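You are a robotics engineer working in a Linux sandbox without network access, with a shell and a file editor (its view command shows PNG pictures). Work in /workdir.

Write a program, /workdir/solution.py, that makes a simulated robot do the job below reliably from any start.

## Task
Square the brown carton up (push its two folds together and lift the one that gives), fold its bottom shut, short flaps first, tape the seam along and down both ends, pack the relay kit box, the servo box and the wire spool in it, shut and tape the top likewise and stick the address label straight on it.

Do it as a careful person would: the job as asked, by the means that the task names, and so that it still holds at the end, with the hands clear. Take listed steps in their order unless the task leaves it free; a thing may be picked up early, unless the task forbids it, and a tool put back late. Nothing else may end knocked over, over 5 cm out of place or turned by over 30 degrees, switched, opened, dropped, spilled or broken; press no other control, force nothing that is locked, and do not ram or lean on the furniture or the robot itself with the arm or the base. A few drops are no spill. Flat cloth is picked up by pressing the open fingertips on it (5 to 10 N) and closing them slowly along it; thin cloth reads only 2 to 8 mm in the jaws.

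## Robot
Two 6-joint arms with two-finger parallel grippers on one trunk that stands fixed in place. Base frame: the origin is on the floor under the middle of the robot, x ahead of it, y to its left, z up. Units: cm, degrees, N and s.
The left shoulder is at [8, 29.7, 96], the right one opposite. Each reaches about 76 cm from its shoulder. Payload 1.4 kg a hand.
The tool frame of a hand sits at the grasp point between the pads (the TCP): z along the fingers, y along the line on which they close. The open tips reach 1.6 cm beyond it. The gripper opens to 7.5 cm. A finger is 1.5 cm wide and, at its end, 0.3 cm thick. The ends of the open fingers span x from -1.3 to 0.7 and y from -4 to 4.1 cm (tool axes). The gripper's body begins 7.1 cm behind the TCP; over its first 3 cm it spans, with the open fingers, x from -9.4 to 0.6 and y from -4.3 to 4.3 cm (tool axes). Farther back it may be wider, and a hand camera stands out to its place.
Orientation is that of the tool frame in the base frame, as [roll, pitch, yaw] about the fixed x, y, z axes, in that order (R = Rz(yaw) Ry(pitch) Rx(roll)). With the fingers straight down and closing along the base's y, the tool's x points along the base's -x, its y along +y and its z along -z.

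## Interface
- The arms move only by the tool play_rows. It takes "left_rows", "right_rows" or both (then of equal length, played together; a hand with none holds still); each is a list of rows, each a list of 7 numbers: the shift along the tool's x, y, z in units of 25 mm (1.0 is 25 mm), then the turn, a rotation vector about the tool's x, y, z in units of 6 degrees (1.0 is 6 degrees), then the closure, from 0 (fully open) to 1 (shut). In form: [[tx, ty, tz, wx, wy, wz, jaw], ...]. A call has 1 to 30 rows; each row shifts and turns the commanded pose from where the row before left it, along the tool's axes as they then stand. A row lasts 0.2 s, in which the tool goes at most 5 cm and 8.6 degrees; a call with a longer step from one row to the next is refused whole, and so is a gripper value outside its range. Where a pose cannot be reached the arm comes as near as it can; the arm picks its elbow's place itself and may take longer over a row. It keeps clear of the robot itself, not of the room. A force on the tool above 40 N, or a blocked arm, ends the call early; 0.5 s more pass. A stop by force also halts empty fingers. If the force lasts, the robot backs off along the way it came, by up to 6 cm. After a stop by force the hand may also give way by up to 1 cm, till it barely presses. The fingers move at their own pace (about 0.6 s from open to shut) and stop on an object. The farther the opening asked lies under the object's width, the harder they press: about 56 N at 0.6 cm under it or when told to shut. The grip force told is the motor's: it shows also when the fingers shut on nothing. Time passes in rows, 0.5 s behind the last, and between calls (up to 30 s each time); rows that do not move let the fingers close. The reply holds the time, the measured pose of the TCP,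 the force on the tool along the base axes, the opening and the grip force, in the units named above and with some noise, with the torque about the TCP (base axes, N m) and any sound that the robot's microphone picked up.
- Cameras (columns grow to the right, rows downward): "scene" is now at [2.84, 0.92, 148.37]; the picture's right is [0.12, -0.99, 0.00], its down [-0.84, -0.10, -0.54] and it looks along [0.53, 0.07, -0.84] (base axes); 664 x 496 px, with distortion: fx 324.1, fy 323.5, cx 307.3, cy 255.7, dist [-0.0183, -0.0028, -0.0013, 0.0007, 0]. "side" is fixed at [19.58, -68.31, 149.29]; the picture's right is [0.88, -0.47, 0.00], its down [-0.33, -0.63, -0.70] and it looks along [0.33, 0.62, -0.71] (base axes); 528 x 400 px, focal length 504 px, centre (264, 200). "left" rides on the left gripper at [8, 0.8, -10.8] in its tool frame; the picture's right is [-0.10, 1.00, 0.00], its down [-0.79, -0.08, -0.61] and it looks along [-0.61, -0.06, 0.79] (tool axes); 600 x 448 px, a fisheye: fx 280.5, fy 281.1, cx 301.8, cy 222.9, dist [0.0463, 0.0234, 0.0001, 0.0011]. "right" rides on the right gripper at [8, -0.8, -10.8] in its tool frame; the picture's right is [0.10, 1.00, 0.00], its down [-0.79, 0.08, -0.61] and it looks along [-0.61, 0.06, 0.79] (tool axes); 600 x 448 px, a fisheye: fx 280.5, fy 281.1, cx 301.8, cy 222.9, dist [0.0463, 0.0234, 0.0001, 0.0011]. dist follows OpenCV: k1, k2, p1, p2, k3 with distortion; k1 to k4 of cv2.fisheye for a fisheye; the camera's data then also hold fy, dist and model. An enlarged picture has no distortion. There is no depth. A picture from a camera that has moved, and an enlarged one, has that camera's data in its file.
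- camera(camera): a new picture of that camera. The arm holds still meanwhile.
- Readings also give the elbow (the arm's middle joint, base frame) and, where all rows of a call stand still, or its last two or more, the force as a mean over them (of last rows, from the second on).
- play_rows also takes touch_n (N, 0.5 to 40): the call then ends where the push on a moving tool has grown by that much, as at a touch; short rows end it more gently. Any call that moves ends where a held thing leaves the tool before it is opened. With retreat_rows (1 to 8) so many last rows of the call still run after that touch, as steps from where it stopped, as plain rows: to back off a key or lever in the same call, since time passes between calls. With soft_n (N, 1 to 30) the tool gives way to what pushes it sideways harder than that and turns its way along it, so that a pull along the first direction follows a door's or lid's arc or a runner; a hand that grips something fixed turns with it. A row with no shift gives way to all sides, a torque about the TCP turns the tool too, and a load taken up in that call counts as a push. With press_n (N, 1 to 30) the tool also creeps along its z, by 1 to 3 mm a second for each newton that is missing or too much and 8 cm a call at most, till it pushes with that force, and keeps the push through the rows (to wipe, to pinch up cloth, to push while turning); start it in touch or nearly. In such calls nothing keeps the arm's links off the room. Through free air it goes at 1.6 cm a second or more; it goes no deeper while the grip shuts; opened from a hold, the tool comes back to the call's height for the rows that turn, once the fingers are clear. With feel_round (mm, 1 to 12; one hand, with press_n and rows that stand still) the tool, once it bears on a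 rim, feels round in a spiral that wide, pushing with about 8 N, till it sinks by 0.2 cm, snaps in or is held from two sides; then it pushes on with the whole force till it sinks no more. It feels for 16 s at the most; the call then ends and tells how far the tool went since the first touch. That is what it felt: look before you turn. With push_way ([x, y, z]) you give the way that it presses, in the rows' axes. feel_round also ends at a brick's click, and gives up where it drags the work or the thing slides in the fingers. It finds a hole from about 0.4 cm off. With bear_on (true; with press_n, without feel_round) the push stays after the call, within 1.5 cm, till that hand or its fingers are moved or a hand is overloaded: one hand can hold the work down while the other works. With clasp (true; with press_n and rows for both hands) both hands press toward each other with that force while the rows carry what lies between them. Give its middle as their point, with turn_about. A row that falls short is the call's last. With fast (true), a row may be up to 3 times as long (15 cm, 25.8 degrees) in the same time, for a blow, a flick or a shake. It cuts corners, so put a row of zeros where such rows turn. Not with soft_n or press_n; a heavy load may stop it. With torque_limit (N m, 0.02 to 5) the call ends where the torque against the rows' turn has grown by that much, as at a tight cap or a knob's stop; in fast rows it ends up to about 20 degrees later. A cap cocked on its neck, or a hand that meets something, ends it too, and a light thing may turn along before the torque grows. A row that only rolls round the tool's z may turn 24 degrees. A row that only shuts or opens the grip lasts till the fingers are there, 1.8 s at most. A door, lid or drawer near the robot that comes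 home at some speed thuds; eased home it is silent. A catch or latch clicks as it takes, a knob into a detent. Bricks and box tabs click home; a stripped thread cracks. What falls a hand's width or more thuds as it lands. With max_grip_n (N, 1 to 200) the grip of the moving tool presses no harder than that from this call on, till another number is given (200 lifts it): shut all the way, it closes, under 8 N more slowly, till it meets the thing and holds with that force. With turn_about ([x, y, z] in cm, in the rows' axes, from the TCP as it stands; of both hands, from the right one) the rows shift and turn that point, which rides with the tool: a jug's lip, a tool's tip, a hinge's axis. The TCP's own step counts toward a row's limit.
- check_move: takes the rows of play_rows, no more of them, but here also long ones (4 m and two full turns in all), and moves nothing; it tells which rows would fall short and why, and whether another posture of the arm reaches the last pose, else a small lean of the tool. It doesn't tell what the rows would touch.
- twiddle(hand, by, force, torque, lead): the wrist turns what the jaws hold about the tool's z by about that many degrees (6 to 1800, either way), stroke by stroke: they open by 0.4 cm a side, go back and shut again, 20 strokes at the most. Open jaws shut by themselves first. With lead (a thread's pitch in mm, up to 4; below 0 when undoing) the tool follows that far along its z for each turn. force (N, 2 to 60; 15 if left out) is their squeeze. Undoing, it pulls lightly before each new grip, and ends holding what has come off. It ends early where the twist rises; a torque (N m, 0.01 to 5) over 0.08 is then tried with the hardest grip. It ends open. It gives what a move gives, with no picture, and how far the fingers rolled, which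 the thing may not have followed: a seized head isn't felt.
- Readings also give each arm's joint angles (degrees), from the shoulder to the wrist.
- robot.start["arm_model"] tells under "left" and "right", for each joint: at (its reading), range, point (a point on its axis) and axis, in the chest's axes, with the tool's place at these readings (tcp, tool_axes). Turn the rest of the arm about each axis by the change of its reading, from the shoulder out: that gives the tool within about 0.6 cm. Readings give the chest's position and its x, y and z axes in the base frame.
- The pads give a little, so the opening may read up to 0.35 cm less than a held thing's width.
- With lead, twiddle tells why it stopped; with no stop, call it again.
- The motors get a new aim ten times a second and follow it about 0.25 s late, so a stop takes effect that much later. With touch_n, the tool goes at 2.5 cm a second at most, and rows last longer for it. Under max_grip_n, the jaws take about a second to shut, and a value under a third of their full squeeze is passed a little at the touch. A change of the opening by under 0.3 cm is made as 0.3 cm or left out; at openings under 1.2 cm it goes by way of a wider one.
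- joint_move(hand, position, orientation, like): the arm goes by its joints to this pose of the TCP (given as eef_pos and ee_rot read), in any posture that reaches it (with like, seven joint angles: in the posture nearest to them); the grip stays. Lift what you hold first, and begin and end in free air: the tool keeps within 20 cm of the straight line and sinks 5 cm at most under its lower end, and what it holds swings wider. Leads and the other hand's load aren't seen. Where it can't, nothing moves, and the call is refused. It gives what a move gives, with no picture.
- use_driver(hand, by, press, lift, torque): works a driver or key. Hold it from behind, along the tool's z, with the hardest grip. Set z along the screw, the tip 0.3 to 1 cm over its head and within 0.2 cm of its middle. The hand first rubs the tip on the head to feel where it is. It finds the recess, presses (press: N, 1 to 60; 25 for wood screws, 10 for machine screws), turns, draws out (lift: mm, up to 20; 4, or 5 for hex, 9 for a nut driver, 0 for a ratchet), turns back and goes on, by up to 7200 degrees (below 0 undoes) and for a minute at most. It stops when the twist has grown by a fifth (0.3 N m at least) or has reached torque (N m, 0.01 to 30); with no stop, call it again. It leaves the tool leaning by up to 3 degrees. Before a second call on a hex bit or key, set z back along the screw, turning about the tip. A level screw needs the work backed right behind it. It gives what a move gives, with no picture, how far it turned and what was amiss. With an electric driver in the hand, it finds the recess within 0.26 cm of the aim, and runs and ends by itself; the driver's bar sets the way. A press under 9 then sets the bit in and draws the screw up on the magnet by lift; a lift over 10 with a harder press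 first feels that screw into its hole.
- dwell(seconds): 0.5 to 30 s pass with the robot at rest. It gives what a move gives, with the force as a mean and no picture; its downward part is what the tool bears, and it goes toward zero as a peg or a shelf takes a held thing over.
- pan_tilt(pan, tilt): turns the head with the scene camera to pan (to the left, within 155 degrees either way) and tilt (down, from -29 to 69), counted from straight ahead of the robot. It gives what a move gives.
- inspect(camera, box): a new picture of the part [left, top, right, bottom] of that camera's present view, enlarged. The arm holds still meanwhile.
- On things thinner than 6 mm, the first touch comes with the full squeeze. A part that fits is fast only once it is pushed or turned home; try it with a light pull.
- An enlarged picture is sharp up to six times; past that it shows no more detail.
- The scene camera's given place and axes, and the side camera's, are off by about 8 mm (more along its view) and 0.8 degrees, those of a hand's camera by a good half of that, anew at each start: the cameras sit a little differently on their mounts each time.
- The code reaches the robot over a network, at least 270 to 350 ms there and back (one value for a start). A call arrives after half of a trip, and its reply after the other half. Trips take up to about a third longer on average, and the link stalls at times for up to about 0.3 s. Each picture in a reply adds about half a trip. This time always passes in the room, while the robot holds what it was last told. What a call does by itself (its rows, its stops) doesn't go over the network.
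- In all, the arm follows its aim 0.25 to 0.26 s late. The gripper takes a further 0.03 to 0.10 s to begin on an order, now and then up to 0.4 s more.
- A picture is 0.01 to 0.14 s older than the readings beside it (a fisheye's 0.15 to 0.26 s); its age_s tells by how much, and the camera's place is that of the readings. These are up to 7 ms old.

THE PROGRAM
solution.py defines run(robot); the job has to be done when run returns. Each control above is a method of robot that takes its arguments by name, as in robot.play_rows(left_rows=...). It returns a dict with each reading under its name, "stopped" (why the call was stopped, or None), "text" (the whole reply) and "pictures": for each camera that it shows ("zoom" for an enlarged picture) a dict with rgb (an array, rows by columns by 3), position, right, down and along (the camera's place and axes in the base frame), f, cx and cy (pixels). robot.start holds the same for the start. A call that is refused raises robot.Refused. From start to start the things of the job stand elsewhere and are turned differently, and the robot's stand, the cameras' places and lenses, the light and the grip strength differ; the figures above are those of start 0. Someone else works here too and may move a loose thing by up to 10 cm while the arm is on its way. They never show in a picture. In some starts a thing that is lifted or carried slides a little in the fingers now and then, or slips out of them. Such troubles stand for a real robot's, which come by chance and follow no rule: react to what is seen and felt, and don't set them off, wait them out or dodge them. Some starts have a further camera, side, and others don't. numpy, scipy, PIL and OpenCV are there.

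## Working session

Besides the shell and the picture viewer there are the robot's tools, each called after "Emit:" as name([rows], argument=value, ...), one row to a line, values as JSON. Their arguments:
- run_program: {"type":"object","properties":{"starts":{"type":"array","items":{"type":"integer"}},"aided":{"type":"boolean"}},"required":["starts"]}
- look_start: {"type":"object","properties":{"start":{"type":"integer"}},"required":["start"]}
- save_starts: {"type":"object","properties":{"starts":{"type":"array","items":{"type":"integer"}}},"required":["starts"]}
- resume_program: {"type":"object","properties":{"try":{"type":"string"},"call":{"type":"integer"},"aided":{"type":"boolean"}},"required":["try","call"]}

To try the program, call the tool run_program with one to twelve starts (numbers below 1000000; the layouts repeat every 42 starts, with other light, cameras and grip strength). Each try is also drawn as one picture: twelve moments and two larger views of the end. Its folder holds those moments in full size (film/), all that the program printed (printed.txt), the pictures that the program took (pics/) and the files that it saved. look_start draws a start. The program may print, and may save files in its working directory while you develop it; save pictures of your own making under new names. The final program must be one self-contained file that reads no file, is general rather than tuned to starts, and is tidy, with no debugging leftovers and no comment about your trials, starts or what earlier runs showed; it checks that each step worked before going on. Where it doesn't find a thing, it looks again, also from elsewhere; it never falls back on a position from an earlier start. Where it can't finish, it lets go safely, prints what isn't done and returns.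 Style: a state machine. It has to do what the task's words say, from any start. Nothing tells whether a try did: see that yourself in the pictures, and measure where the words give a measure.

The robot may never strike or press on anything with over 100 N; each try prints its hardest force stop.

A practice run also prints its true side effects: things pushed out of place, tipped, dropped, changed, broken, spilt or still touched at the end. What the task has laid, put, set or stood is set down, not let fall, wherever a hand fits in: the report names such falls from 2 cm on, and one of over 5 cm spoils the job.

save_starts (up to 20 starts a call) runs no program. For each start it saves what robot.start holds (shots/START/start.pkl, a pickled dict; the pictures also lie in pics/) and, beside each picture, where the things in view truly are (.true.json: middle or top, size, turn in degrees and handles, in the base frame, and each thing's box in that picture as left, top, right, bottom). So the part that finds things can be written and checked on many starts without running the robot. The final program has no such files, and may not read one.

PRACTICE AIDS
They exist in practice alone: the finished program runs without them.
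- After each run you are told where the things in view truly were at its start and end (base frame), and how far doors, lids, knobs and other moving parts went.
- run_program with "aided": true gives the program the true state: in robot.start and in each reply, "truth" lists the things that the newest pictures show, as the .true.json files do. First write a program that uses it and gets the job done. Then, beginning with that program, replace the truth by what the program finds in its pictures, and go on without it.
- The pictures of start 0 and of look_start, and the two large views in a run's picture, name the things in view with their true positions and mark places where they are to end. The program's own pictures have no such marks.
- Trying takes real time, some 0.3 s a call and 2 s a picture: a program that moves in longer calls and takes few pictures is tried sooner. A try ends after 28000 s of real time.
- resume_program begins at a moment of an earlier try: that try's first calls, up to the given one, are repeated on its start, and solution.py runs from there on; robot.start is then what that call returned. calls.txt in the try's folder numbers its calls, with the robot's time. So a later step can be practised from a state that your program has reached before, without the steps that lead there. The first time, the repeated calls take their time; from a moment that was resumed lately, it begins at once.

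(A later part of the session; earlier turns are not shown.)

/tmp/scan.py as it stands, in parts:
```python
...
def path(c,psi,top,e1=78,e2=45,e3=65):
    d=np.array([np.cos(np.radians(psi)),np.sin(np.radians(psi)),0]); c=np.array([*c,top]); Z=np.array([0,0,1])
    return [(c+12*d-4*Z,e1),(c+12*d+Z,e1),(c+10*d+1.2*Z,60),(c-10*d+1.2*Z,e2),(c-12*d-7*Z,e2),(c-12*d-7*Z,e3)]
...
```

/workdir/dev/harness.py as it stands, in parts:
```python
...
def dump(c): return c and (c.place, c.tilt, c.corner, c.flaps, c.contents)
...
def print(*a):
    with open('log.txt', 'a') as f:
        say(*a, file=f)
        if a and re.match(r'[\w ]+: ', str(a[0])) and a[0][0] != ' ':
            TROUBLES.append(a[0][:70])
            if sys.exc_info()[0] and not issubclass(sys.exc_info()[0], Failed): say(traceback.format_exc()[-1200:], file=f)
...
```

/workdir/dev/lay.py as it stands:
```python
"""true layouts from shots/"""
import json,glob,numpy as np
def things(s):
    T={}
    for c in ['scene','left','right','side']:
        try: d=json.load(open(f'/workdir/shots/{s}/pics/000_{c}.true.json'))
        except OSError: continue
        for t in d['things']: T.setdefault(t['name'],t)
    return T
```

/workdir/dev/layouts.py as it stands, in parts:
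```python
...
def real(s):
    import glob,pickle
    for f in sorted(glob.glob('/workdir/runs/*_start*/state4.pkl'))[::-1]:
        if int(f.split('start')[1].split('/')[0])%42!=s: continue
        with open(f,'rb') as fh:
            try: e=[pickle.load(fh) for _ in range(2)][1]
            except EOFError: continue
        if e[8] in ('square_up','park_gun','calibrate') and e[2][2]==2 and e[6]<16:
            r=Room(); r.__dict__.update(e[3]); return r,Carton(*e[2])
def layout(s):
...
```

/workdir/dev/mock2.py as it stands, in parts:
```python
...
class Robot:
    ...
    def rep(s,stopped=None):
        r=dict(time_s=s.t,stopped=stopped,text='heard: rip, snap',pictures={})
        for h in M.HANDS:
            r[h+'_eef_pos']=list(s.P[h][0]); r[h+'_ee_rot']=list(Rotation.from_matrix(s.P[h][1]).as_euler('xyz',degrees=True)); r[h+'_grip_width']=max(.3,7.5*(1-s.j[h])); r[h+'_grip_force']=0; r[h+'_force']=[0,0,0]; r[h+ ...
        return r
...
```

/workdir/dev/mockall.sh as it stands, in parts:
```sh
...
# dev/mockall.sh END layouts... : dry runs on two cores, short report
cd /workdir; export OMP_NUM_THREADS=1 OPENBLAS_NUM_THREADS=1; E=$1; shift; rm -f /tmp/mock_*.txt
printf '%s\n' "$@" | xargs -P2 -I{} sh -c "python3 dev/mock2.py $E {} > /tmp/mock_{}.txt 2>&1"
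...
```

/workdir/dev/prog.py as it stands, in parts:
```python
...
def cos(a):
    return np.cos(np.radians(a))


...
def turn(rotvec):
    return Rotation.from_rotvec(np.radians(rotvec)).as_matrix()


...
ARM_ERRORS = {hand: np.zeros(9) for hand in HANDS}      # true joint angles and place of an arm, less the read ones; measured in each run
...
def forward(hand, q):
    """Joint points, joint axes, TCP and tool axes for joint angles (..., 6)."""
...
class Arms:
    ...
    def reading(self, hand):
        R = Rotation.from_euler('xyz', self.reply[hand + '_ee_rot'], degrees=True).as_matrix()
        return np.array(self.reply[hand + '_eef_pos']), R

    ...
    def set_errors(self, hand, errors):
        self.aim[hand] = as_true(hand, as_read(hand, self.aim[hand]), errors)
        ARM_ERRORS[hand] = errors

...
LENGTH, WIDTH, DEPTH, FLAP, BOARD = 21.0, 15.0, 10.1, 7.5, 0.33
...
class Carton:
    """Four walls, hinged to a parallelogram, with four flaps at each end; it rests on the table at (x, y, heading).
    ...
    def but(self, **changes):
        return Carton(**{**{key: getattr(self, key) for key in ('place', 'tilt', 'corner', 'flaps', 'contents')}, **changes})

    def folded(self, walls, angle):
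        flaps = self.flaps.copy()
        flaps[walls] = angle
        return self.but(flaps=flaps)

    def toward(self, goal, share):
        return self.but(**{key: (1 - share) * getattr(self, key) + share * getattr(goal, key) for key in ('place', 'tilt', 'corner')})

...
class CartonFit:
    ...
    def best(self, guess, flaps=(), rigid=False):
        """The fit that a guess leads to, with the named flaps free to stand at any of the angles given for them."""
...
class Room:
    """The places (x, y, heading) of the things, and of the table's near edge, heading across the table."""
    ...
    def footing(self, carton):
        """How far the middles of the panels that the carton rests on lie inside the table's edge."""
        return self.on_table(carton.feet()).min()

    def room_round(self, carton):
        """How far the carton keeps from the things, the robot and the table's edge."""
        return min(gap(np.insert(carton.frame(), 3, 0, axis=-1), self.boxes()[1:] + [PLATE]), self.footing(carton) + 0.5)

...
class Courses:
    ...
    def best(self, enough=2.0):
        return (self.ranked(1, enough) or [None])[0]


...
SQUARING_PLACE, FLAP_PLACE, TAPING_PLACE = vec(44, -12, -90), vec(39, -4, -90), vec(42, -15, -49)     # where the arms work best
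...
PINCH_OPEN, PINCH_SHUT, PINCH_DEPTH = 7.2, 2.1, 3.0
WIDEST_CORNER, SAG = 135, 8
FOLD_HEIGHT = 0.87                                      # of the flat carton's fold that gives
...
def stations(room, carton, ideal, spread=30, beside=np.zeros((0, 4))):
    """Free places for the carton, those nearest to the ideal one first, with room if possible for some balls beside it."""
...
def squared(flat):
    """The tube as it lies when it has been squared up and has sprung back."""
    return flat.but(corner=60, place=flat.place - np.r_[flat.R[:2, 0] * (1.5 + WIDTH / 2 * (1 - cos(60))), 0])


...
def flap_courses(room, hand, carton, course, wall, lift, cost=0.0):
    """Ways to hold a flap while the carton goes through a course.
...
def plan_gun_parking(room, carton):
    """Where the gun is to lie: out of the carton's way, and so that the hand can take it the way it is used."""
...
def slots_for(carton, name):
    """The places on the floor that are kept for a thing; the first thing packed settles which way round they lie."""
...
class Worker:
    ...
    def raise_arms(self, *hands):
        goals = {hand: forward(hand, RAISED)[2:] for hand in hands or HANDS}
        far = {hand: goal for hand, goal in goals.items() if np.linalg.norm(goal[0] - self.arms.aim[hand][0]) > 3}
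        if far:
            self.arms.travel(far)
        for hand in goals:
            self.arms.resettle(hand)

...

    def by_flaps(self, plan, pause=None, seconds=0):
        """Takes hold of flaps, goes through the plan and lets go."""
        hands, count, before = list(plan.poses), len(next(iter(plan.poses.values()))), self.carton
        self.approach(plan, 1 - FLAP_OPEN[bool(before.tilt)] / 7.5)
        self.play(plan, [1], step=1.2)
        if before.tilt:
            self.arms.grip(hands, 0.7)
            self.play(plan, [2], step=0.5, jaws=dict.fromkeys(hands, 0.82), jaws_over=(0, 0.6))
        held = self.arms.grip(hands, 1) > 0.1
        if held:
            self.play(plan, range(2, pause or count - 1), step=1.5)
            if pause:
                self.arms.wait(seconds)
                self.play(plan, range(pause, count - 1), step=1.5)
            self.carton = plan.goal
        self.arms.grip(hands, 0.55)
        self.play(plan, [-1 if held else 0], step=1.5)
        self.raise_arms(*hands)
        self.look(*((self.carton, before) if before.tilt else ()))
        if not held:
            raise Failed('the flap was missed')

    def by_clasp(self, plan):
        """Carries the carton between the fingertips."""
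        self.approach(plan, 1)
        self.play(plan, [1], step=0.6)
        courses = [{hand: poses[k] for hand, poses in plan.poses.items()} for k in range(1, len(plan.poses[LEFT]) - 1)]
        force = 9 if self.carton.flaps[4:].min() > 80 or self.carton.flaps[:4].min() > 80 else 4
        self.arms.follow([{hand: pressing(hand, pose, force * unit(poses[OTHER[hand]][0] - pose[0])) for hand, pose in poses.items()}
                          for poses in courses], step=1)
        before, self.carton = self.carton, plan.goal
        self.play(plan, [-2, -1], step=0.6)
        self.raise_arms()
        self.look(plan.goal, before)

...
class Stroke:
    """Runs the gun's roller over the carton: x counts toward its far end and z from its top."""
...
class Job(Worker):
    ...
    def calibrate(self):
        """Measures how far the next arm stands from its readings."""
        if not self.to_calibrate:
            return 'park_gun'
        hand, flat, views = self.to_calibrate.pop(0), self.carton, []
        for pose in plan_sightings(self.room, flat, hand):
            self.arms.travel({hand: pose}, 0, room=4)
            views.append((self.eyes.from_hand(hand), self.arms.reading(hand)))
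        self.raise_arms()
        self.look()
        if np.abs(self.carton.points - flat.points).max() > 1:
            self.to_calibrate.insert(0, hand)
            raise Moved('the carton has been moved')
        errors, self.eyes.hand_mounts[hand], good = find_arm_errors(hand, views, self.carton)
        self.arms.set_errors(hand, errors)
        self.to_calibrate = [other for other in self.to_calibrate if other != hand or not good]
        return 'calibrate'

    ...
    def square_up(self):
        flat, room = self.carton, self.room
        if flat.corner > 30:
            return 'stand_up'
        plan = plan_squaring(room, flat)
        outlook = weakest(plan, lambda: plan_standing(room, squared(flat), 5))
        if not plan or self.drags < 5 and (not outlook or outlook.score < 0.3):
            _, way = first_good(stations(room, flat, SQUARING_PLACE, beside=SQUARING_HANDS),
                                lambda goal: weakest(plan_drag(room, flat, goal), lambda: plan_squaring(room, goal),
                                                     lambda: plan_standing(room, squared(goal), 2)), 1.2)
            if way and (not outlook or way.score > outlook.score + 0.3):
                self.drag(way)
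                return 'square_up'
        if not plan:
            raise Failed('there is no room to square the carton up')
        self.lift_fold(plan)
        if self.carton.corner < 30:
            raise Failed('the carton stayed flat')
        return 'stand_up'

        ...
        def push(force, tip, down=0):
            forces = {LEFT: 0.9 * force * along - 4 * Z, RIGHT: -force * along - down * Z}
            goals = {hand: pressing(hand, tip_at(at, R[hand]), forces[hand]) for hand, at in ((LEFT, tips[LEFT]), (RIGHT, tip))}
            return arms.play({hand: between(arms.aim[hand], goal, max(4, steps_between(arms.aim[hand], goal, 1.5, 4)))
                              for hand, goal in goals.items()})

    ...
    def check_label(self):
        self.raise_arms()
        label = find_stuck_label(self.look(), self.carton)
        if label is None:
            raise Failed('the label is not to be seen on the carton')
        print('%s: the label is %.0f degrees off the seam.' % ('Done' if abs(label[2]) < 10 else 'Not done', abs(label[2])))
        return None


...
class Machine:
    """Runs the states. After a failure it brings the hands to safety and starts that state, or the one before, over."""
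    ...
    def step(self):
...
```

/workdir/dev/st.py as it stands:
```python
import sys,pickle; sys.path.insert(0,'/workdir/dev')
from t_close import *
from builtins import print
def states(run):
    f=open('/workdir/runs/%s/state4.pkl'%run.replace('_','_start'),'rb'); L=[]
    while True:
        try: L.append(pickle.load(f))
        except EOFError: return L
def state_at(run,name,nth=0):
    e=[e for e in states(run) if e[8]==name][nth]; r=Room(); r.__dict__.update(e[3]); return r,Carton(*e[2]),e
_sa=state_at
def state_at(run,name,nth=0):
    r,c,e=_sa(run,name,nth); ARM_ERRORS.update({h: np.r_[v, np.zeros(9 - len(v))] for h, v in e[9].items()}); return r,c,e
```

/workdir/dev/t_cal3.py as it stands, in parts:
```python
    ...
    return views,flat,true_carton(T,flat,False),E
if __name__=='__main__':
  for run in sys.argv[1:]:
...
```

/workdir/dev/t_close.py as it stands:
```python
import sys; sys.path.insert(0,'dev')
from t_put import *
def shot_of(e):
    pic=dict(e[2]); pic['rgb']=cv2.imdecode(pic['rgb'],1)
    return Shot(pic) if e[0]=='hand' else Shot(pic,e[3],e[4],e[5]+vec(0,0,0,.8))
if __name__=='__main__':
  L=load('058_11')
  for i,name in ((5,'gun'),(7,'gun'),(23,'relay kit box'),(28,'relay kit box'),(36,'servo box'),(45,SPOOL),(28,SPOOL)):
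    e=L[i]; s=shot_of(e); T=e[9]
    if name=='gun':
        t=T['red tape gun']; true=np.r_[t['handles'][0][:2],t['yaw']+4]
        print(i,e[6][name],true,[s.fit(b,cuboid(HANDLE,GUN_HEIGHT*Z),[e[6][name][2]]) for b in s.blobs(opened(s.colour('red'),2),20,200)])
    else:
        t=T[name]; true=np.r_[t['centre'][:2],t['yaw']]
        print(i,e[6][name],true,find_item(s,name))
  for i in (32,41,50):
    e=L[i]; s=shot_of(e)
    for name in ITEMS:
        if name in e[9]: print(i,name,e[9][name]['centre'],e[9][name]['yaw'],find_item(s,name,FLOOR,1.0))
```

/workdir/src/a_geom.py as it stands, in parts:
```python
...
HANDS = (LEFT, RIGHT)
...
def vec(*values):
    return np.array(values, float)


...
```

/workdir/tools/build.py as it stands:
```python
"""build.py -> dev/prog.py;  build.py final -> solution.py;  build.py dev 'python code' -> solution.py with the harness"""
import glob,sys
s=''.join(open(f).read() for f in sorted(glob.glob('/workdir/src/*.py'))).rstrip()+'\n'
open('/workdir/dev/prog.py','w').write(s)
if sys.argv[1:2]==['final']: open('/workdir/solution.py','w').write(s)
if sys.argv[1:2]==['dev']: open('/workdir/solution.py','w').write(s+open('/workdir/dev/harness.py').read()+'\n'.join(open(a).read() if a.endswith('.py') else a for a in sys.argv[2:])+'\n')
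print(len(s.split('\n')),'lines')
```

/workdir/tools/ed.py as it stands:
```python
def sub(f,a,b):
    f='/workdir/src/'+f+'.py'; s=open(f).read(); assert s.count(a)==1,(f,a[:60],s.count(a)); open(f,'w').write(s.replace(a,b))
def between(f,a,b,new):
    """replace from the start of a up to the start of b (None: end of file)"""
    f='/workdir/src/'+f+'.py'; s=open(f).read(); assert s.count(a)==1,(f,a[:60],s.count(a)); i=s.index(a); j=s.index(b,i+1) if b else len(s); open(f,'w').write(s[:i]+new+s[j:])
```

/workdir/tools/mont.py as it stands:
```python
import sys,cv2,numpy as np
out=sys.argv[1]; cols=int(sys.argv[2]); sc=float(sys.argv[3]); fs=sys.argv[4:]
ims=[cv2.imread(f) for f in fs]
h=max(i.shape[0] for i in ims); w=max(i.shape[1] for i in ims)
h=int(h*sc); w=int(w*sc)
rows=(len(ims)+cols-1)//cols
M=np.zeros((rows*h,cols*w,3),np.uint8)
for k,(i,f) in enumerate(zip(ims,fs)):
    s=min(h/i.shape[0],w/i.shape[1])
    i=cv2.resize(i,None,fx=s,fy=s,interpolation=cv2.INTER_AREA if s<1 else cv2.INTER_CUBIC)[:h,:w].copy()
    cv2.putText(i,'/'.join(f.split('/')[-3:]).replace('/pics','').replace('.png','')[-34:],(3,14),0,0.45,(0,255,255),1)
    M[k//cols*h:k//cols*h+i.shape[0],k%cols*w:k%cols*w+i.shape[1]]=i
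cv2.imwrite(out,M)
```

```bash
cd /workdir; cat dev/mock_extra.py; cat src/e_carton.py | sed -n 30,100p; python3 tools/mont.py view/m.png 2 0.9 runs/074_start104/pics/011_zoom.png runs/074_start104/pics/004_scene.png $(ls runs/074_start105/pics/*_zoom.png | tail -1) $(ls runs/074_start105/pics/*_scene.png | tail -1); cat runs/074_start104/calls.txt | tail -15
```

```text
M.print=print
M.taped_share=lambda *a:1; M.find_roller=lambda *a:np.zeros(3); M.find_stuck_label=lambda *a:np.zeros(3)
M.find_inside=lambda shot,c,name: M.slots_for(c,name)[0]
M.Stroke.go=M._go0; M.Stroke.sight=M._sight0
class MockJob(MockJob):
    def look(s,*g,**k): s.carton=g[0] if g else s.carton; s.robot.t+=1.5
    def still_there(s): pass
    def find(s,n): s.raise_arms()
    def close_look(s,*a): return np.zeros(3)
    def check_hold(s,h): pass
    def take_up(s,hand,name,grip,poses,width): s.robot.w=width; M.Job.take_up(s,hand,name,grip,poses,width); s.robot.w=.3
    def __init__(s,r):
        M.Job.__init__(s,r); s.eyes.close_up=s.eyes.from_hand=lambda *a:None
_rep=Robot.rep
def rep(s,stopped=None):
    r=_rep(s,stopped)
    for h in M.HANDS: r[h+'_grip_width']=max(getattr(s,'w',.3),r[h+'_grip_width'])
    return r
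Robot.rep=rep
M.find_label=lambda *a:None
M.LOG=lambda *a:None
def _go2(s,x,z,e,push=(0,0),step=.5):
    r=M._go0(s,x,z,e,push,step); return (11.5,r[1]) if push[0]<0 else r
M.Stroke.go=_go2
        middles = (hinges + along * self.half[:, 2:] + face * BOARD / 2) @ self.R.T
        points = middles[:, None] + (CUBE * self.half[:, None]) @ np.swapaxes(self.axes, 1, 2)
        self.centre = vec(place[0], place[1], TABLE - points[..., 2].min())
        self.hinges, self.middles, self.points = self.centre + hinges @ self.R.T, self.centre + middles, self.centre + points

    def but(self, **changes):
        return Carton(**{**{key: getattr(self, key) for key in ('place', 'tilt', 'corner', 'flaps', 'contents')}, **changes})

    def folded(self, walls, angle):
        flaps = self.flaps.copy()
        flaps[walls] = angle
        return self.but(flaps=flaps)

    def toward(self, goal, share):
        return self.but(**{key: (1 - share) * getattr(self, key) + share * getattr(goal, key) for key in ('place', 'tilt', 'corner')})

    def half_turned(self):
        """The same standing carton, counted from its opposite wall."""
        return self.but(place=self.place + vec(0, 0, 180), flaps=self.flaps[[2, 3, 0, 1, 6, 7, 4, 5]],
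                        contents={name: -place for name, place in self.contents.items()})

    def facing(self, course):
        """The same carton, with its heading counted as near to `course` as can be."""
        carton = self if self.tilt or abs(wrap(self.place[2] - course)) <= 90 else self.half_turned()
        return carton.but(place=vec(*self.place[:2], course + wrap(carton.place[2] - course)))

    def other_end(self):
        """The same carton, with the other end as the working end."""
        return Carton(self.place, wrap(self.tilt + 180), 180 - self.corner, self.flaps[[6, 5, 4, 7, 2, 1, 0, 3]])

    def at(self, *local):
        return self.centre + self.R @ local

    def on_top(self, x, y, z=0.0):
        """A point counted from the middle of the shut working end."""
        return self.at(x, y, z + DEPTH / 2 + BOARD)

    def loose_flaps(self, refolded):
        """The flaps that show from above, with the angles at which each may stand."""
        if self.tilt or self.flaps[LONG].min() > 80:
            return {}
        shown = LONG if self.flaps[LONG].max() > 30 else WALLS
        if refolded:
            return {k: np.arange(-40, 92 if k in LONG else 130, 3.0) for k in shown}
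        return {k: np.arange(-24, 25, 3.0) for k in shown if self.flaps[k] < 30}

    def outward(self, wall):
        return self.axes[wall, :, 1]

    def panels(self, numbers=range(12), padding=0.0):
        """Boxes for the panels, padded on the outside."""
        return [Box(self.middles[k] + padding / 2 * self.axes[k, :, 1], self.half[k] + padding / 2 * Y, self.axes[k]) for k in numbers]

    def hull(self):
        local = (self.points.reshape(-1, 3) - self.centre) @ self.R
        return Box(self.at(*(local.max(0) + local.min(0)) / 2), np.ptp(local, axis=0) / 2, self.R)

    def feet(self):
        return self.middles[self.points[..., 2].min(1) < TABLE + 1.5]

    def frame(self):
        """Points along the edges of the panels."""
        shares = np.array([(x, 0, z) for x in np.linspace(-1, 1, 7) for z in (-1, 1)] + [(-1, 0, 0), (1, 0, 0)])
        return (self.middles[:, None] + (shares * self.half[:, None]) @ np.swapaxes(self.axes, 1, 2)).reshape(-1, 3)


53 137.3 s play_rows
54 139.8 s play_rows
55 141.7 s play_rows
56 143.6 s play_rows
57 149.1 s play_rows
58 150.7 s pan_tilt
59 151.2 s camera
60 151.8 s inspect
61 168.2 s pan_tilt
62 168.5 s camera
63 169.2 s inspect
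64 184.9 s inspect
65 201.6 s inspect
66 218.9 s inspect
67 221.8 s play_rows
```

View /workdir/view/m.png

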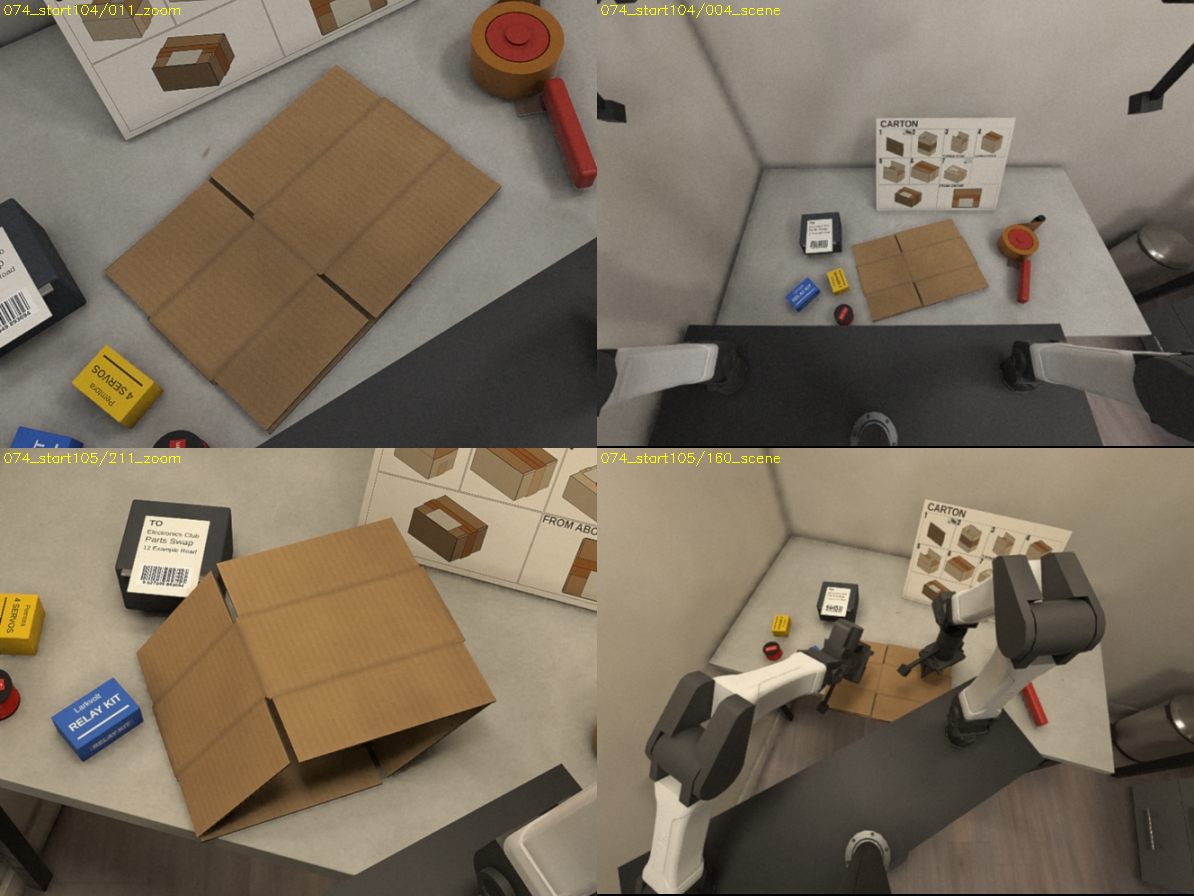

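```bash
cd /workdir; grep -h "see\|@" runs/073_start{0,1,2,23,34}/log.txt | cut -c1-110 | awk '/@/{st=$1} /see/{print st, $0}' | grep -v "^fold_short\|^fold_long" | sort -s -k1,1 | awk '{print}' | head -120; nproc
```

```text
STOP@104   see [ 36.   -4.7 -85.8] t0 c54 f[ 0  1 -2  0  0  0  0  0] off [-2.  -1.7  3. ]
STOP@166   see [  42.7  -11.7 -107.8] t0 c89 f[ 1 87 -3 91  0  0  0  0] off [0.3 0.2 0.9]
STOP@328   see [ 43.9 -14.5 -96.5] t0 c92 f[ 0  0 -3  6 90 90 90 90] off [-0.1  0.5  0.6]
STOP@443   see [ 47.4  -2.7 -89.9] t0 c93 f[ 1 92  0 97 90 90 90 90] off [0.  0.1 0. ]
STOP@464   see [  43.3   -3.  -131.9] t0 c92 f[ 0 89 -1 89 90 90 90 90] off [-0.  -0.2  0. ]
STOP@71   see [ 44.8  -5.2 -68.4] t90 c47 f[0 0 0 0 0 0 0 0] off [-0.9  3.1 -0.6]
STOP@90   see [  55.4  -12.  -108.5] t90 c47 f[0 0 0 0 0 0 0 0] off [ 2.1  3.2 -1.5]
check_in   see [  41.2   -3.7 -141. ] t0 c93 f[ 0  1  0  0 90 90 90 90] off [-0.6 -0.7  0.6]
pick   see [  41.9   -3.1 -141.6] t0 c96 f[ 1 -6 -1  8 90 90 90 90] off [ 0.9 -0.1 -0.6]
pick   see [  41.3    0.2 -129.6] t0 c92 f[ 1 -1  0  1 90 90 90 90] off [ 0.3  0.2 -0.6]
pick   see [  42.9   -6.8 -131.5] t0 c93 f[ 0  1 -3  1 90 90 90 90] off [-1.1 -0.8  1.5]
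pick   see [  43.3   -9.3 -132.6] t0 c92 f[-3  1  0  3 90 90 90 90] off [-0.7 -0.3  2.4]
pick   see [  46.9   -3.2 -133.4] t0 c92 f[ 0  2 -4  3 90 90 90 90] off [-0.1 -0.2 -2.4]
pick   see [  47.4   -6.2 -144.5] t0 c93 f[ 0 -1  0  1 90 90 90 90] off [ 0.4 -0.2 -1.5]
pick   see [  46.9   -2.3 -131.9] t0 c94 f[ 1 -1  0  0 90 90 90 90] off [-0.1  0.7 -0.9]
pick   see [  37.9   -6.4 -122.5] t0 c92 f[ 2  3  1  0 90 90 90 90] off [-0.1 -0.4  1.5]
pick   see [  43.3   -4.1 -138. ] t0 c91 f[ 1  0  0  9 90 90 90 90] off [-0.7 -1.1  3. ]
pick   see [  41.   -12.  -135.5] t0 c92 f[-3  6  3  3 90 90 90 90] off [-0.  -0.   1.5]
square_up   see [  47.3  -17.6 -111.5] t90 c2 f[0 0 0 0 0 0 0 0] off [-4.1 -2.4 -3.7]
square_up   see [  48.   -15.8 -112.1] t90 c2 f[0 0 0 0 0 0 0 0] off [ 0.8  1.9 -0.6]
square_up   see [  49.   -11.5 -121.1] t90 c51 f[0 0 0 0 0 0 0 0] off [ 0.9  4.3 -9. ]
square_up   see [  53.3  -15.2 -107. ] t90 c2 f[0 0 0 0 0 0 0 0] off [  1.    0.3 -13.2]
square_up   see [ 39.8 -12.  -89.5] t90 c45 f[0 0 0 0 0 0 0 0] off [0.4 4.1 0.6]
square_up   see [  44.4  -17.6 -102.7] t90 c2 f[0 0 0 0 0 0 0 0] off [-4.9 -1.5  8.1]
square_up   see [  45.3  -14.  -102.1] t90 c47 f[0 0 0 0 0 0 0 0] off [0.9 3.6 0.6]
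stand_up   see [ 39.5  -6.1 -76.7] t0 c69 f[ 0  0 -3  1  0  0  0  0] off [-1.5 -3.1  1.5]
stand_up   see [ 43.4  -6.  -88.5] t0 c94 f[ 1  0  0  8 90 90 90 90] off [-0.6 -0.   0.6]
stand_up   see [  41.6  -11.  -109.5] t0 c72 f[0 2 0 0 0 0 0 0] off [-2.4 -2.  -0.9]
stand_up   see [  42.9   -7.5 -113.2] t0 c78 f[ 20  -3 -12   0   0   0   0   0] off [-4.1 -1.5 -3. ]
stand_up   see [ 37.4  -9.2 -94.3] t0 c91 f[ 3  3  1  0 90 90 90 90] off [-0.6 -0.2  0. ]
stand_up   see [  34.6  -18.2 -102.5] t0 c72 f[-9 -1  4  4  0  0  0  0] off [-3.4 -3.2  1.5]
stand_up   TRUE [  33.8  -18.  -103.4] t0 c72 f[-2 -1 -2  4  0  0  0  0] seen [  34.6  -18.2 -102.5] t0 c72 f[-9 -1  4 
stand_up   see [ 42.6 -11.7 -97.5] t0 c92 f[ 1  3  0  9 90 90 90 90] off [-1.4  0.3 -1.2]
survey   see [ 45.6  -8.3 -67.8] t90 c2 f[0 0 0 0 0 0 0 0] off [-0.4 -0.2 -0.9]
survey   see [  51.4  -15.2 -107.8] t90 c2 f[0 0 0 0 0 0 0 0] off [-0.1  0.3 -0.9]
survey   see [  49.3  -16.1 -110.8] t90 c2 f[0 0 0 0 0 0 0 0] off [-0.5 -0.2 -0.9]
tape   see [ 46.8 -12.5 -36.8] t0 c87 f[90 90 90 90  0  0  0  0] off [ 1.9 -0.4  9.9]
tape   see [ 45.6 -12.3 -42.2] t0 c91 f[90 90 90 90 90 90 90 90] off [ 1.4 -0.9  2.4]
tape   see [ 47.5 -12.3 -30.5] t0 c87 f[90 90 90 90  0  0  0  0] off [ 3.7 -0.3 17.1]
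tape   see [ 44.3 -12.8 -45.2] t0 c92 f[90 90 90 90 90 90 90 90] off [ 0.6 -0.7  1.5]
tape   see [ 50.4 -12.8 -34. ] t0 c87 f[90 90 90 90  0  0  0  0] off [ 3.  -0.2 14.1]
tape   see [ 48.1  -9.  -41.4] t0 c93 f[90 90 90 90 90 90 90 90] off [ 0.8 -0.7  1.5]
tape   see [ 48.  -12.5 -31.4] t0 c88 f[90 90 90 90  0  0  0  0] off [ 3.9  0.  17.1]
tape   see [ 43.6 -15.5 -44.2] t0 c92 f[90 90 90 90 90 90 90 90] off [ 1.1 -1.1  3. ]
tape   see [ 47.6 -13.2 -34.4] t0 c89 f[90 90 90 90  0  0  0  0] off [ 3.1 -0.1 13.5]
tape   see [ 44.9 -12.3 -38.3] t0 c92 f[90 90 90 90 90 90 90 90] off [ 1.8 -0.7  6. ]
true_up   see [ 40.3  -5.9 -88. ] t0 c92 f[-1  0 -2  8  0  0  0  0] off [ 0.7  0.2 -0.9]
true_up   see [  41.8  -11.9 -108.5] t0 c90 f[-1  3  0  1  0  0  0  0] off [ 0.2 -0.9  0.9]
true_up   see [  42.1   -6.8 -110.2] t0 c86 f[ 0 12  0  1  0  0  0  0] off [-0.8  0.7  3. ]
true_up   see [  36.5   -5.3 -104.5] t0 c92 f[ 0  3 -3  0  0  0  0  0] off [ 0.5 -0.6 -0.6]
true_up   see [ 37.7 -14.5 -93.2] t0 c63 f[ 3 -1 -1  5  0  0  0  0] off [-3.3 -2.5  1.8]
true_up   see [ 41.  -12.4 -92.9] t0 c63 f[ 2  9 -3  0  0  0  0  0] off [ 0.  -0.4  2.1]
true_up   see [  42.   -12.1 -107.2] t0 c91 f[-1  3 -3  0  0  0  0  0] off [ 1.   0.3 -0.6]
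turn_over   see [ 44.3 -12.1 -67.4] t0 c87 f[90 90 90 90  0  0  0  0] off [ 0.3 -0.1 -3. ]
turn_over   see [ 44.7  -8.8 -86.3] t-90 c89 f[90 90 90 90  0  0  0  0] off [0.3 0.1 2.4]
turn_over   see [ 44.5 -15.  -92.2] t0 c88 f[90 90 90 90  0  0  0  0] off [0.5 0.  0.8]
turn_over   see [ 47.5  -9.  -62.5] t0 c87 f[90 90 90 90  0  0  0  0] off [ 0.5 -0.  -1.5]
turn_over   see [ 47.6  -9.  -86. ] t0 c88 f[90 90 90 90  0  0  0  0] off [0.6 0.  3. ]
turn_over   see [ 41.2 -12.1 -67.1] t0 c87 f[90 90 90 90  0  0  0  0] off [ 0.2 -0.1 -5.4]
turn_over   see [ 44.5 -11.8 -90.6] t0 c88 f[90 90 90 90  0  0  0  0] off [0.5 0.2 0.4]
turn_over   see [ 43.6 -12.2 -92.7] t-90 c88 f[90 90 90 90  0  0  0  0] off [-0.5 -0.1 -0.9]
turn_round   see [  41.1   -3.8 -270.1] t0 c93 f[ 1  3 -1  0 90 90 90 90] off [ 0.1 -0.8  0.9]
turn_round   see [44.1 -3.2  6.9] t0 c93 f[ 0  1  9  1 90 90 90 90] off [ 0.1 -0.2 -2.1]
turn_round   see [  45.7  -11.9 -275.1] t0 c93 f[ 2  6 -4  1 90 90 90 90] off [-1.3  0.1  0.9]
turn_round   see [ 43.7 -11.2   1.5] t0 c92 f[-3  3  3  2 90 90 90 90] off [-0.3  0.8 -1.5]
turn_round   see [34.8 -5.6 44.5] t0 c91 f[ 3  2  1 -1 90 90 90 90] off [-0.2  0.4 -1.5]
turn_round   see [34.2 -5.7 43.6] t0 c92 f[ 2  0  1  2 90 90 90 90] off [-0.8  0.3 -2.4]
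turn_round   see [  40.2   -9.  -272. ] t0 c91 f[ 1  8 -2  8 90 90 90 90] off [-0.8 -0.   3. ]
turn_round   see [43.3 -2.7 47.5] t0 c92 f[-1  8  0  1 90 90 90 90] off [-0.7  0.3 -1.5]
2
```

```bash
cd /workdir; python3 tools/build.py; cat > dev/t_f74.py <<'E'
import sys; sys.path.insert(0,'/workdir/dev')
from layouts import *
import time
def tube_from(front,h,corner):
    c=Carton(vec(0,0,h),90,corner); k=np.argmin(c.middles[:4,2]); return c.but(place=vec(*(vec(*front)-c.middles[k,:2]),h))
for n,front,h,corner in ((19,(39.4,.1),-89,48),(21,(40.6,-24.1),-99,46.5)):
    print(n,real(n) is not None); r,flat=layout(n); print(r.places,r.edge,flat.place)
    g=plan_gun_parking(r,flat); print('gun',g)
    if g is not None: r.places['gun']=g
    tube=tube_from(front,h,corner); print(tube.place,'room',r.room_round(tube),'foot',r.footing(tube))
    ideal = vec(*FLAP_PLACE[:2], tube.place[2] / 2 - 45)
    goals = stations(r, tube.but(tilt=0), ideal, 60)[:31]
    for goal in goals[:12]:
        landing = goal.but(tilt=SAG, place=goal.place - np.r_[2.7 * goal.R[:2, 1], 0]); out=[]
        for bend in (20,30,40,50):
            course = [tube.toward(landing, share).but(tilt=tilt).folded([2], -SAG) for share, tilt in ((0, 90 - bend + SAG), (0.25, 50), (0.5, 33), (0.8, 18), (1, SAG), (1, SAG))]
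            course = [tube.folded([2], -bend), *course, goal]
            pl=[flap_courses(r, hand, tube, course, 2, vec(1, 3, 3, 3, 3, 0.3), (bend / 48) ** 2).best() for hand in HANDS]
            out.append(('%.1f'%min(r.room_round(c) for c in course[1:]),[p and round(float(p.score),1) for p in pl]))
        print(goal.place,'%.1f'%r.footing(landing),out)
E
python3 dev/t_f74.py
```

```text
2590 lines
19 True
{'gun': array([ 41.59, -42.96,  31.41]), 'label': array([ 58.87,  21.  , -25.04]), 'relay kit box': array([ 44.92,  22.66, 158.02]), 'servo box': array([31.17, 14.96, 42.83]), 'wire spool': array([ 35.45,  24.79, -15.  ]), 'wall': array([25.75, 42.95, -0.27]), 'leaflet': array([67.29, -9.45, -0.27])} [25.55 -0.12 -0.27] [ 40.    -9.07 -85.19]
gun [ 41.52 -57.96  31.41]
[ 39.49  -4.92 -89.  ] room 0.8529701104853017 foot 5.050461731355772
[ 41.   -9.  -92.5] 8.5 [('1.8', [None, None]), ('3.8', [None, None]), ('5.5', [None, None]), ('6.1', [-1.4, -1.2])]
[ 44.   -6.  -90.5] 11.3 [('1.8', [None, None]), ('3.8', [None, None]), ('5.5', [None, None]), ('5.7', [-1.4, None])]
[ 41.   -6.  -90.5] 8.3 [('1.8', [None, None]), ('3.7', [None, None]), ('3.7', [None, None]), ('3.7', [-1.4, -1.2])]
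[ 38.   -9.  -93.5] 5.6 [('1.8', [None, None]), ('3.8', [None, None]), ('4.6', [None, None]), ('4.6', [-1.4, -1.2])]
[  41.    -6.  -100.5] 9.3 [('1.8', [None, None]), ('3.8', [None, None]), ('4.9', [None, None]), ('4.9', [-1.4, -1.2])]
[ 44.   -9.  -92.5] 11.5 [('1.8', [None, None]), ('3.8', [None, None]), ('5.5', [None, None]), ('6.4', [-1.4, None])]
[ 38.  -12.  -95.5] 5.8 [('1.8', [None, None]), ('3.8', [None, None]), ('5.5', [None, None]), ('6.3', [-1.4, -1.2])]
[ 47.   -3.  -88.5] 14.2 [('1.8', [None, None]), ('3.8', [None, None]), ('5.5', [None, None]), ('5.5', [-1.4, None])]
[ 41.  -12.  -94.5] 8.7 [('1.8', [None, None]), ('3.8', [None, None]), ('5.5', [None, None]), ('6.4', [-1.4, -1.2])]
[ 47.   -6.  -90.5] 14.3 [('1.8', [None, None]), ('3.8', [None, None]), ('5.5', [None, None]), ('6.4', [None, None])]
[ 44.   -3.  -88.5] 11.2 [('1.8', [None, None]), ('3.4', [None, None]), ('3.4', [None, None]), ('3.4', [-1.4, None])]
[ 38.   -6.  -91.5] 5.4 [('1.8', [None, None]), ('1.8', [None, None]), ('1.8', [None, None]), ('1.8', [-1.3, -1.2])]
21 False
{'relay kit box': array([ 47.8,  -8.3, -79. ]), 'servo box': array([ 64.2,  -5.1, 149. ]), 'wire spool': array([  56.4,    0.8, -105. ]), 'label': array([ 60.2, -23.6, -35. ]), 'gun': array([  3.13, -55.6 , -29.  ]), 'leaflet': array([ 43.29, -51.41, -42.  ]), 'wall': array([ 65.3 ,  12.75, -42.  ])} [ 19.01 -17.11 -42.  ] [  30.33  -26.28 -132.  ]
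gun [  2.45 -57.76 -19.  ]
[ 39.79 -29.2  -99.  ] room 0.2938008394766696 foot 10.64783150297224
[ 47.   -9.  -96.5] 6.7 [('-1.4', [None, None]), ('-1.4', [None, None]), ('-1.4', [None, None]), ('-1.4', [None, None])]
[  32.   -18.  -106.5] 1.7 [('-0.2', [None, None]), ('-0.2', [None, None]), ('-0.2', [None, None]), ('-0.3', [-1.3, None])]
[  35.   -15.  -103.5] 1.8 [('-0.8', [None, None]), ('-0.8', [None, None]), ('-0.8', [None, None]), ('-0.8', [-1.3, None])]
[  35.   -18.  -105.5] 3.9 [('-0.5', [None, None]), ('-0.5', [None, None]), ('-0.5', [None, None]), ('-0.5', [None, None])]
[  35.   -21.  -107.5] 6.0 [('0.3', [None, None]), ('0.3', [None, None]), ('0.3', [None, None]), ('-0.3', [None, None])]
[  32.   -21.  -108.5] 3.8 [('0.2', [None, None]), ('0.2', [None, None]), ('0.2', [None, None]), ('-0.3', [None, -1.3])]
[  32.   -18.  -116.5] 2.1 [('-0.2', [None, None]), ('-0.2', [None, None]), ('-0.2', [None, None]), ('-0.3', [None, None])]
[ 47.  -12.  -98.5] 8.7 [('-1.4', [None, None]), ('-1.4', [None, None]), ('-1.4', [None, None]), ('-1.4', [None, None])]
[  38.   -21.  -106.5] 8.2 [('0.4', [None, None]), ('0.4', [None, None]), ('0.4', [None, None]), ('-0.3', [None, None])]
[  35.   -15.  -113.5] 2.2 [('-0.8', [None, None]), ('-0.8', [None, None]), ('-0.8', [None, None]), ('-0.8', [None, None])]
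[  35.   -24.  -108.5] 8.0 [('0.7', [None, None]), ('0.7', [None, None]), ('0.4', [None, None]), ('-0.3', [None, None])]
[  29.   -21.  -109.5] 1.6 [('0.5', [None, None]), ('0.5', [None, None]), ('0.4', [None, None]), ('-0.3', [-1.3, -1.0])]
```

```bash
cd /workdir; cat > dev/mc.py <<'E'
"""Monte-Carlo dry run of dev/prog.py with the real Machine: python3 dev/mc.py STOP seed layouts...  -> /tmp/mc/<layout>_<seed>.txt (+ .pkl at first failure)"""
import sys,os,time,types,pickle,glob,io,copy
os.environ['OMP_NUM_THREADS']=os.environ['OPENBLAS_NUM_THREADS']='1'
sys.path.insert(0,'/workdir/dev')
import layouts
import numpy as np
from scipy.spatial.transform import Rotation
M=types.ModuleType('sol'); exec(compile(open('/workdir/dev/prog.py').read(),'/workdir/dev/prog.py','exec'),M.__dict__)
vec=M.vec
ERR=pickle.load(open('/workdir/dev/errs.pkl','rb'))
class Robot:
    class Refused(Exception): pass
    def __init__(s):
        for h in M.HANDS: M.ARM_ERRORS[h]=np.zeros(9)
        s.P={h:M.forward(h,M.RAISED)[2:] for h in M.HANDS}; s.j={h:0 for h in M.HANDS}; s.t=0; s.w=.3; s.start=s.rep()
    def rep(s,stopped=None):
        r=dict(time_s=s.t,stopped=stopped,text='heard: rip, snap',pictures={})
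        for h in M.HANDS:
            r[h+'_eef_pos']=list(s.P[h][0]); r[h+'_ee_rot']=list(Rotation.from_matrix(s.P[h][1]).as_euler('xyz',degrees=True)); r[h+'_grip_width']=max(s.w,7.5*(1-s.j[h]))
        return r
    def play_rows(s,**k):
        for h in M.HANDS:
            for w in k.get(h+'_rows',[]):
                assert np.linalg.norm(w[:3])<=2.001 and np.linalg.norm(w[3:6])<=8.6/6 and 0<=w[6]<=1,w
                p,R=s.P[h]; s.P[h]=(p+R@w[:3]*2.5,R@M.turn(np.array(w[3:6])*6)); s.j[h]=w[6]
        s.t+=.8+.2*max(len(k.get(h+'_rows',[])) for h in M.HANDS)
        return s.rep()
    def dwell(s,seconds): s.t+=seconds; return s.rep()
M.taped_share=lambda *a:1; M.find_roller=lambda *a:np.zeros(3); M.find_stuck_label=lambda *a:np.zeros(3); M.find_label=lambda *a:None
M.find_inside=lambda shot,c,name: M.slots_for(c,name)[0]
_go=M.Stroke.go
def go(s,x,z,e,push=(0,0),step=.5):
    r=_go(s,x,z,e,push,step); return (11.5,r[1]) if push[0]<0 else r
M.Stroke.go=go
class Job(M.Job):
    def __init__(s,r):
        M.Job.__init__(s,r); s.eyes.close_up=s.eyes.from_hand=lambda *a:None
    def look(s,*g,**k):
        c=g[0] if g else s.carton; N=s.rng.normal; U=s.rng.uniform; who=sys._getframe(1).f_code.co_name; st=s.machine.state; d=np.zeros(3)
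        if who=='lift_fold':
            f=g[1]; corner=U(44,53); d=N(size=3)*(.6,.5,2.5)
            c=f.but(corner=corner,place=f.place-np.r_[f.R[:2,0]*(1.5+7.5*(1-M.cos(corner))),0])
        elif who=='drag': d=N(size=3)*(1,1,3)
        elif who=='by_flaps' and g and not c.tilt and not s.bottom_done: d=vec(-2.5,-2.3,0)+N(size=3)*(1,.8,2.5); c=c.but(corner=U(52,78))
        elif who=='tape': d=vec(1.1,-.8,3)+N(size=3)*(.5,.3,2) if s.bottom_done else vec(3,-.2,14)+N(size=3)*(.8,.3,3)
        elif who in('by_flaps','by_clasp'): d=N(size=3)*(.6,.5,2)
        elif who in('fold_short','fold_long'): d=N(size=3)*(.3,.2,.8)
        else: d=N(size=3)*(.05,.05,.3)
        s.carton=c.but(place=c.place+d); s.robot.t+=1.5
    def still_there(s): pass
    def find(s,n):
        s.raise_arms(); s.room.places[n]=s.room.places[n]+s.rng.normal(size=3)*((.3,.3,2) if n!='label' else (.1,.1,.5))
    def close_look(s,*a): return np.zeros(3)
    def check_hold(s,h): pass
    def take_up(s,hand,name,grip,poses,width): s.robot.w=width; M.Job.take_up(s,hand,name,grip,poses,width); s.robot.w=.3
    def bring(s,*a,**k):
        p=M.Job.bring(s,*a,**k)
        if p.score<-.5 or p.score<.15 and s.machine.state not in('stand_up','fold_long'): OUT.append('[%.1f]'%p.score)
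        return p
SHORTS=dict(park_gun='',square_up='sq',stand_up='up',true_up='',fold_short='S',fold_long='L',fetch_gun='',tape='t',turn_over='T',pick='p',put='',check_in='',turn_round='r',return_gun='',peel='P',stick='',smooth='',check_label='')
def one(n,seed,stop):
    global OUT; OUT=[]
    rng=np.random.default_rng(1000*seed+n); N=rng.normal
    job=Job(Robot()); job.rng=rng; r,flat=layouts.layout(n)
    job.room.places={k:v+N(size=3)*((.8,.8,0) if k in('leaflet','wall') else (.3,.3,1.5)) for k,v in r.places.items()}; job.room.edge=r.edge+vec(N()*.3,0,0)
    job.carton=M.Carton(flat.place+N(size=3)*(.3,.3,.7),90,2); job.packer='left' if np.mean([r.places[k][1] for k in M.ITEMS])>0 else 'right'
    e=ERR[rng.integers(len(ERR))]
    for h in M.HANDS: job.arms.set_errors(h,e[h])
    job.machine=m=M.Machine(job); m.state='park_gun'; c0=time.process_time(); saved=False
    def pr(t):
        if 'Done' not in t: OUT.append('<%s>'%t[:60])
    M.print=pr
    while m.state and m.state!=stop:
        st=m.state; t0=time.process_time(); OUT.append(SHORTS.get(st,st)); f0=sum(m.failures.values())
        snap=copy.deepcopy((st,job.room.__dict__,(job.carton.place,job.carton.tilt,job.carton.corner,job.carton.flaps,job.carton.contents),dict(M.ARM_ERRORS),job.bottom_done,job.packer,job.label_twist,job.gun_home))
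        m.step()
        if sum(m.failures.values())>f0 and not saved:
            c=job.carton; pickle.dump((snap,(job.room.__dict__,(c.place,c.tilt,c.corner,c.flaps,c.contents))),open('/tmp/mc/%d_%d.pkl'%(n,seed),'wb')); saved=True
        if time.process_time()-t0>15: OUT.append('(%ds)'%(time.process_time()-t0))
        if sum(m.failures.values())>=int(os.environ.get('FAILS',9)): break
    ok=not any('Not done' in o for o in OUT) and m.state in(None,stop)
    line='%d_%d %s %s cpu%d'%(n,seed,'ok' if ok else 'FAIL',' '.join(o for o in OUT if o),time.process_time()-c0)
    open('/tmp/mc/%d_%d.txt'%(n,seed),'w').write(line+'\n'); return line
def load(key,after=False):
    snap,end=pickle.load(open('/tmp/mc/%s.pkl'%key,'rb')); r=M.Room(); r.__dict__.update(end[0] if after else snap[1]); M.ARM_ERRORS.update(snap[3]); return r,M.Carton(*(end[1] if after else snap[2])),snap
if __name__=='__main__':
    os.makedirs('/tmp/mc',exist_ok=True)
    from multiprocessing import Pool
    jobs=[(int(n),int(s),sys.argv[1]) for s in sys.argv[2].split(',') for n in (sys.argv[3:] or [k for k in range(42) if k not in(9,27)])]
    def f(a): return one(*a)
    with Pool(int(os.environ.get('NP',2))) as p:
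        for line in p.imap_unordered(f,jobs): print(line,flush=True)
E
python3 - <<'E'
import sys,glob,pickle; sys.path.insert(0,'/workdir/dev')
from st import *
L=[]
for d in sorted(glob.glob('/workdir/runs/07[23]_start*')):
    try: e=states(d.split('/')[-1].replace('start',''))
    except Exception as x: print(d,x); continue
    e=[x for x in e if x[8]=='square_up']
    if e and len(e[0][9]['left'])==9: L.append(e[0][9])
print(len(L)); pickle.dump(L,open('/workdir/dev/errs.pkl','wb'))
print(np.std([l['left'] for l in L],0))
import layouts
print([n for n in range(42) if layouts.real(n) is None])
E
sed -i "s/if e\[8\] in ('square_up','park_gun','calibrate') and e\[2\]\[2\]==2 and e\[6\]<16:/if e[8] in ('square_up','park_gun','calibrate') and e[2][2]==2 and e[6]<20:/" dev/layouts.py
python3 -c "
import sys; sys.path.insert(0,'dev'); import layouts
print([n for n in range(42) if layouts.real(n) is None])"
```

```text
24
[0.4 0.4 0.3 3.3 0.9 2.  1.3 0.4 0.4]
[9, 21, 27]
[9, 21, 27]
```

```bash
cd /workdir; sed -i "s/ and e\[2\]\[2\]==2 and e\[6\]<20:/ and e[2][2]<5 and e[6]<45:/" dev/layouts.py; python3 -c "
import sys; sys.path.insert(0,'dev'); import layouts
print([n for n in range(42) if layouts.real(n) is None])
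for n in (20,21): r,f=layouts.layout(n); print(r.places,r.edge,f.place)"; ls -d runs/*start9 runs/*start27
PYTHONPATH=tools:$PYTHONPATH python3 - <<'E'
from ed import *
sub('h_plans',"return flat.but(corner=60, place=flat.place - np.r_[flat.R[:2, 0] * (1.5 + WIDTH / 2 * (1 - cos(60))), 0])","return flat.but(corner=SPRUNG_BACK, place=flat.place - np.r_[flat.R[:2, 0] * (1.5 + WIDTH / 2 * (1 - cos(SPRUNG_BACK))), 0])")
sub('h_plans',"WIDEST_CORNER, SAG = 135, 8","WIDEST_CORNER, SPRUNG_BACK, SAG = 135, 47, 8")
E
python3 tools/build.py; time FAILS=1 python3 dev/mc.py true_up 0
```

```text
[9, 27]
{'gun': array([ 30.51, -43.13, -15.3 ]), 'label': array([43.34, 16.1 ,  5.62]), 'relay kit box': array([ 27.29,  20.14, 136.21]), 'servo box': array([30.99, 10.34, 22.49]), 'wire spool': array([21.38,  8.13, 30.  ]), 'wall': array([21.85, 42.85, -1.23]), 'leaflet': array([ 55.91, -20.09,  -1.23])} [20.92 -0.45 -1.23] [ 36.55 -13.42 -73.52]
{'gun': array([  3.6 , -55.86, -26.81]), 'label': array([ 60.02, -23.41, -35.16]), 'relay kit box': array([ 47.68,  -8.26, 105.01]), 'servo box': array([ 63.75,  -4.99, 150.  ]), 'wire spool': array([ 56.13,   0.81, 142.5 ]), 'wall': array([ 58.27,  16.53, -43.01]), 'leaflet': array([ 41.45, -58.76, -43.01])} [ 22.91 -21.37 -43.01] [  30.01  -26.3  -131.55]
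runs/050_start27
runs/050_start9
runs/051_start27
runs/051_start9
runs/068_start9
2590 lines
0_0 ok sq up cpu3
2_0 ok sq up cpu3
3_0 ok sq up cpu2
1_0 ok sq (15s) sq up cpu17
5_0 ok sq up cpu2
6_0 ok sq sq up cpu18
4_0 ok sq (30s) sq (32s) sq up cpu65
8_0 ok sq up cpu2
10_0 ok sq sq up cpu13
11_0 ok sq up cpu5
12_0 ok sq up cpu3
13_0 ok sq sq up cpu15
14_0 ok sq up cpu1
7_0 ok sq sq (17s) sq (17s) sq (21s) sq (16s) sq up cpu89
15_0 ok sq sq up cpu14
16_0 ok sq sq up cpu12
17_0 ok sq sq up cpu10
19_0 ok sq (15s) sq up cpu17
18_0 ok sq (19s) sq (20s) sq (20s) sq (18s) up cpu82
21_0 FAIL sq <square_up: there is no room to square the carton up> cpu4
22_0 ok sq up cpu3
20_0 ok sq (23s) sq (23s) sq (25s) up [-1.3] cpu81
24_0 ok sq up cpu2
23_0 ok sq sq up cpu15
25_0 ok sq up cpu2
26_0 ok sq sq up cpu12
28_0 ok sq sq up cpu12
29_0 ok sq up cpu2
30_0 ok sq sq up cpu7
32_0 ok sq sq up cpu10
33_0 ok sq up cpu2
31_0 ok sq (22s) sq up cpu26
34_0 ok sq sq up cpu10
36_0 ok sq up cpu2
37_0 ok sq sq up cpu15
35_0 ok sq (18s) sq up cpu21
39_0 ok sq up cpu3
38_0 ok sq sq up cpu14
41_0 ok sq sq up cpu3
40_0 ok sq (28s) sq (27s) sq up cpu58
real	6m17.173s
user	11m11.252s
sys	0m28.738s
```

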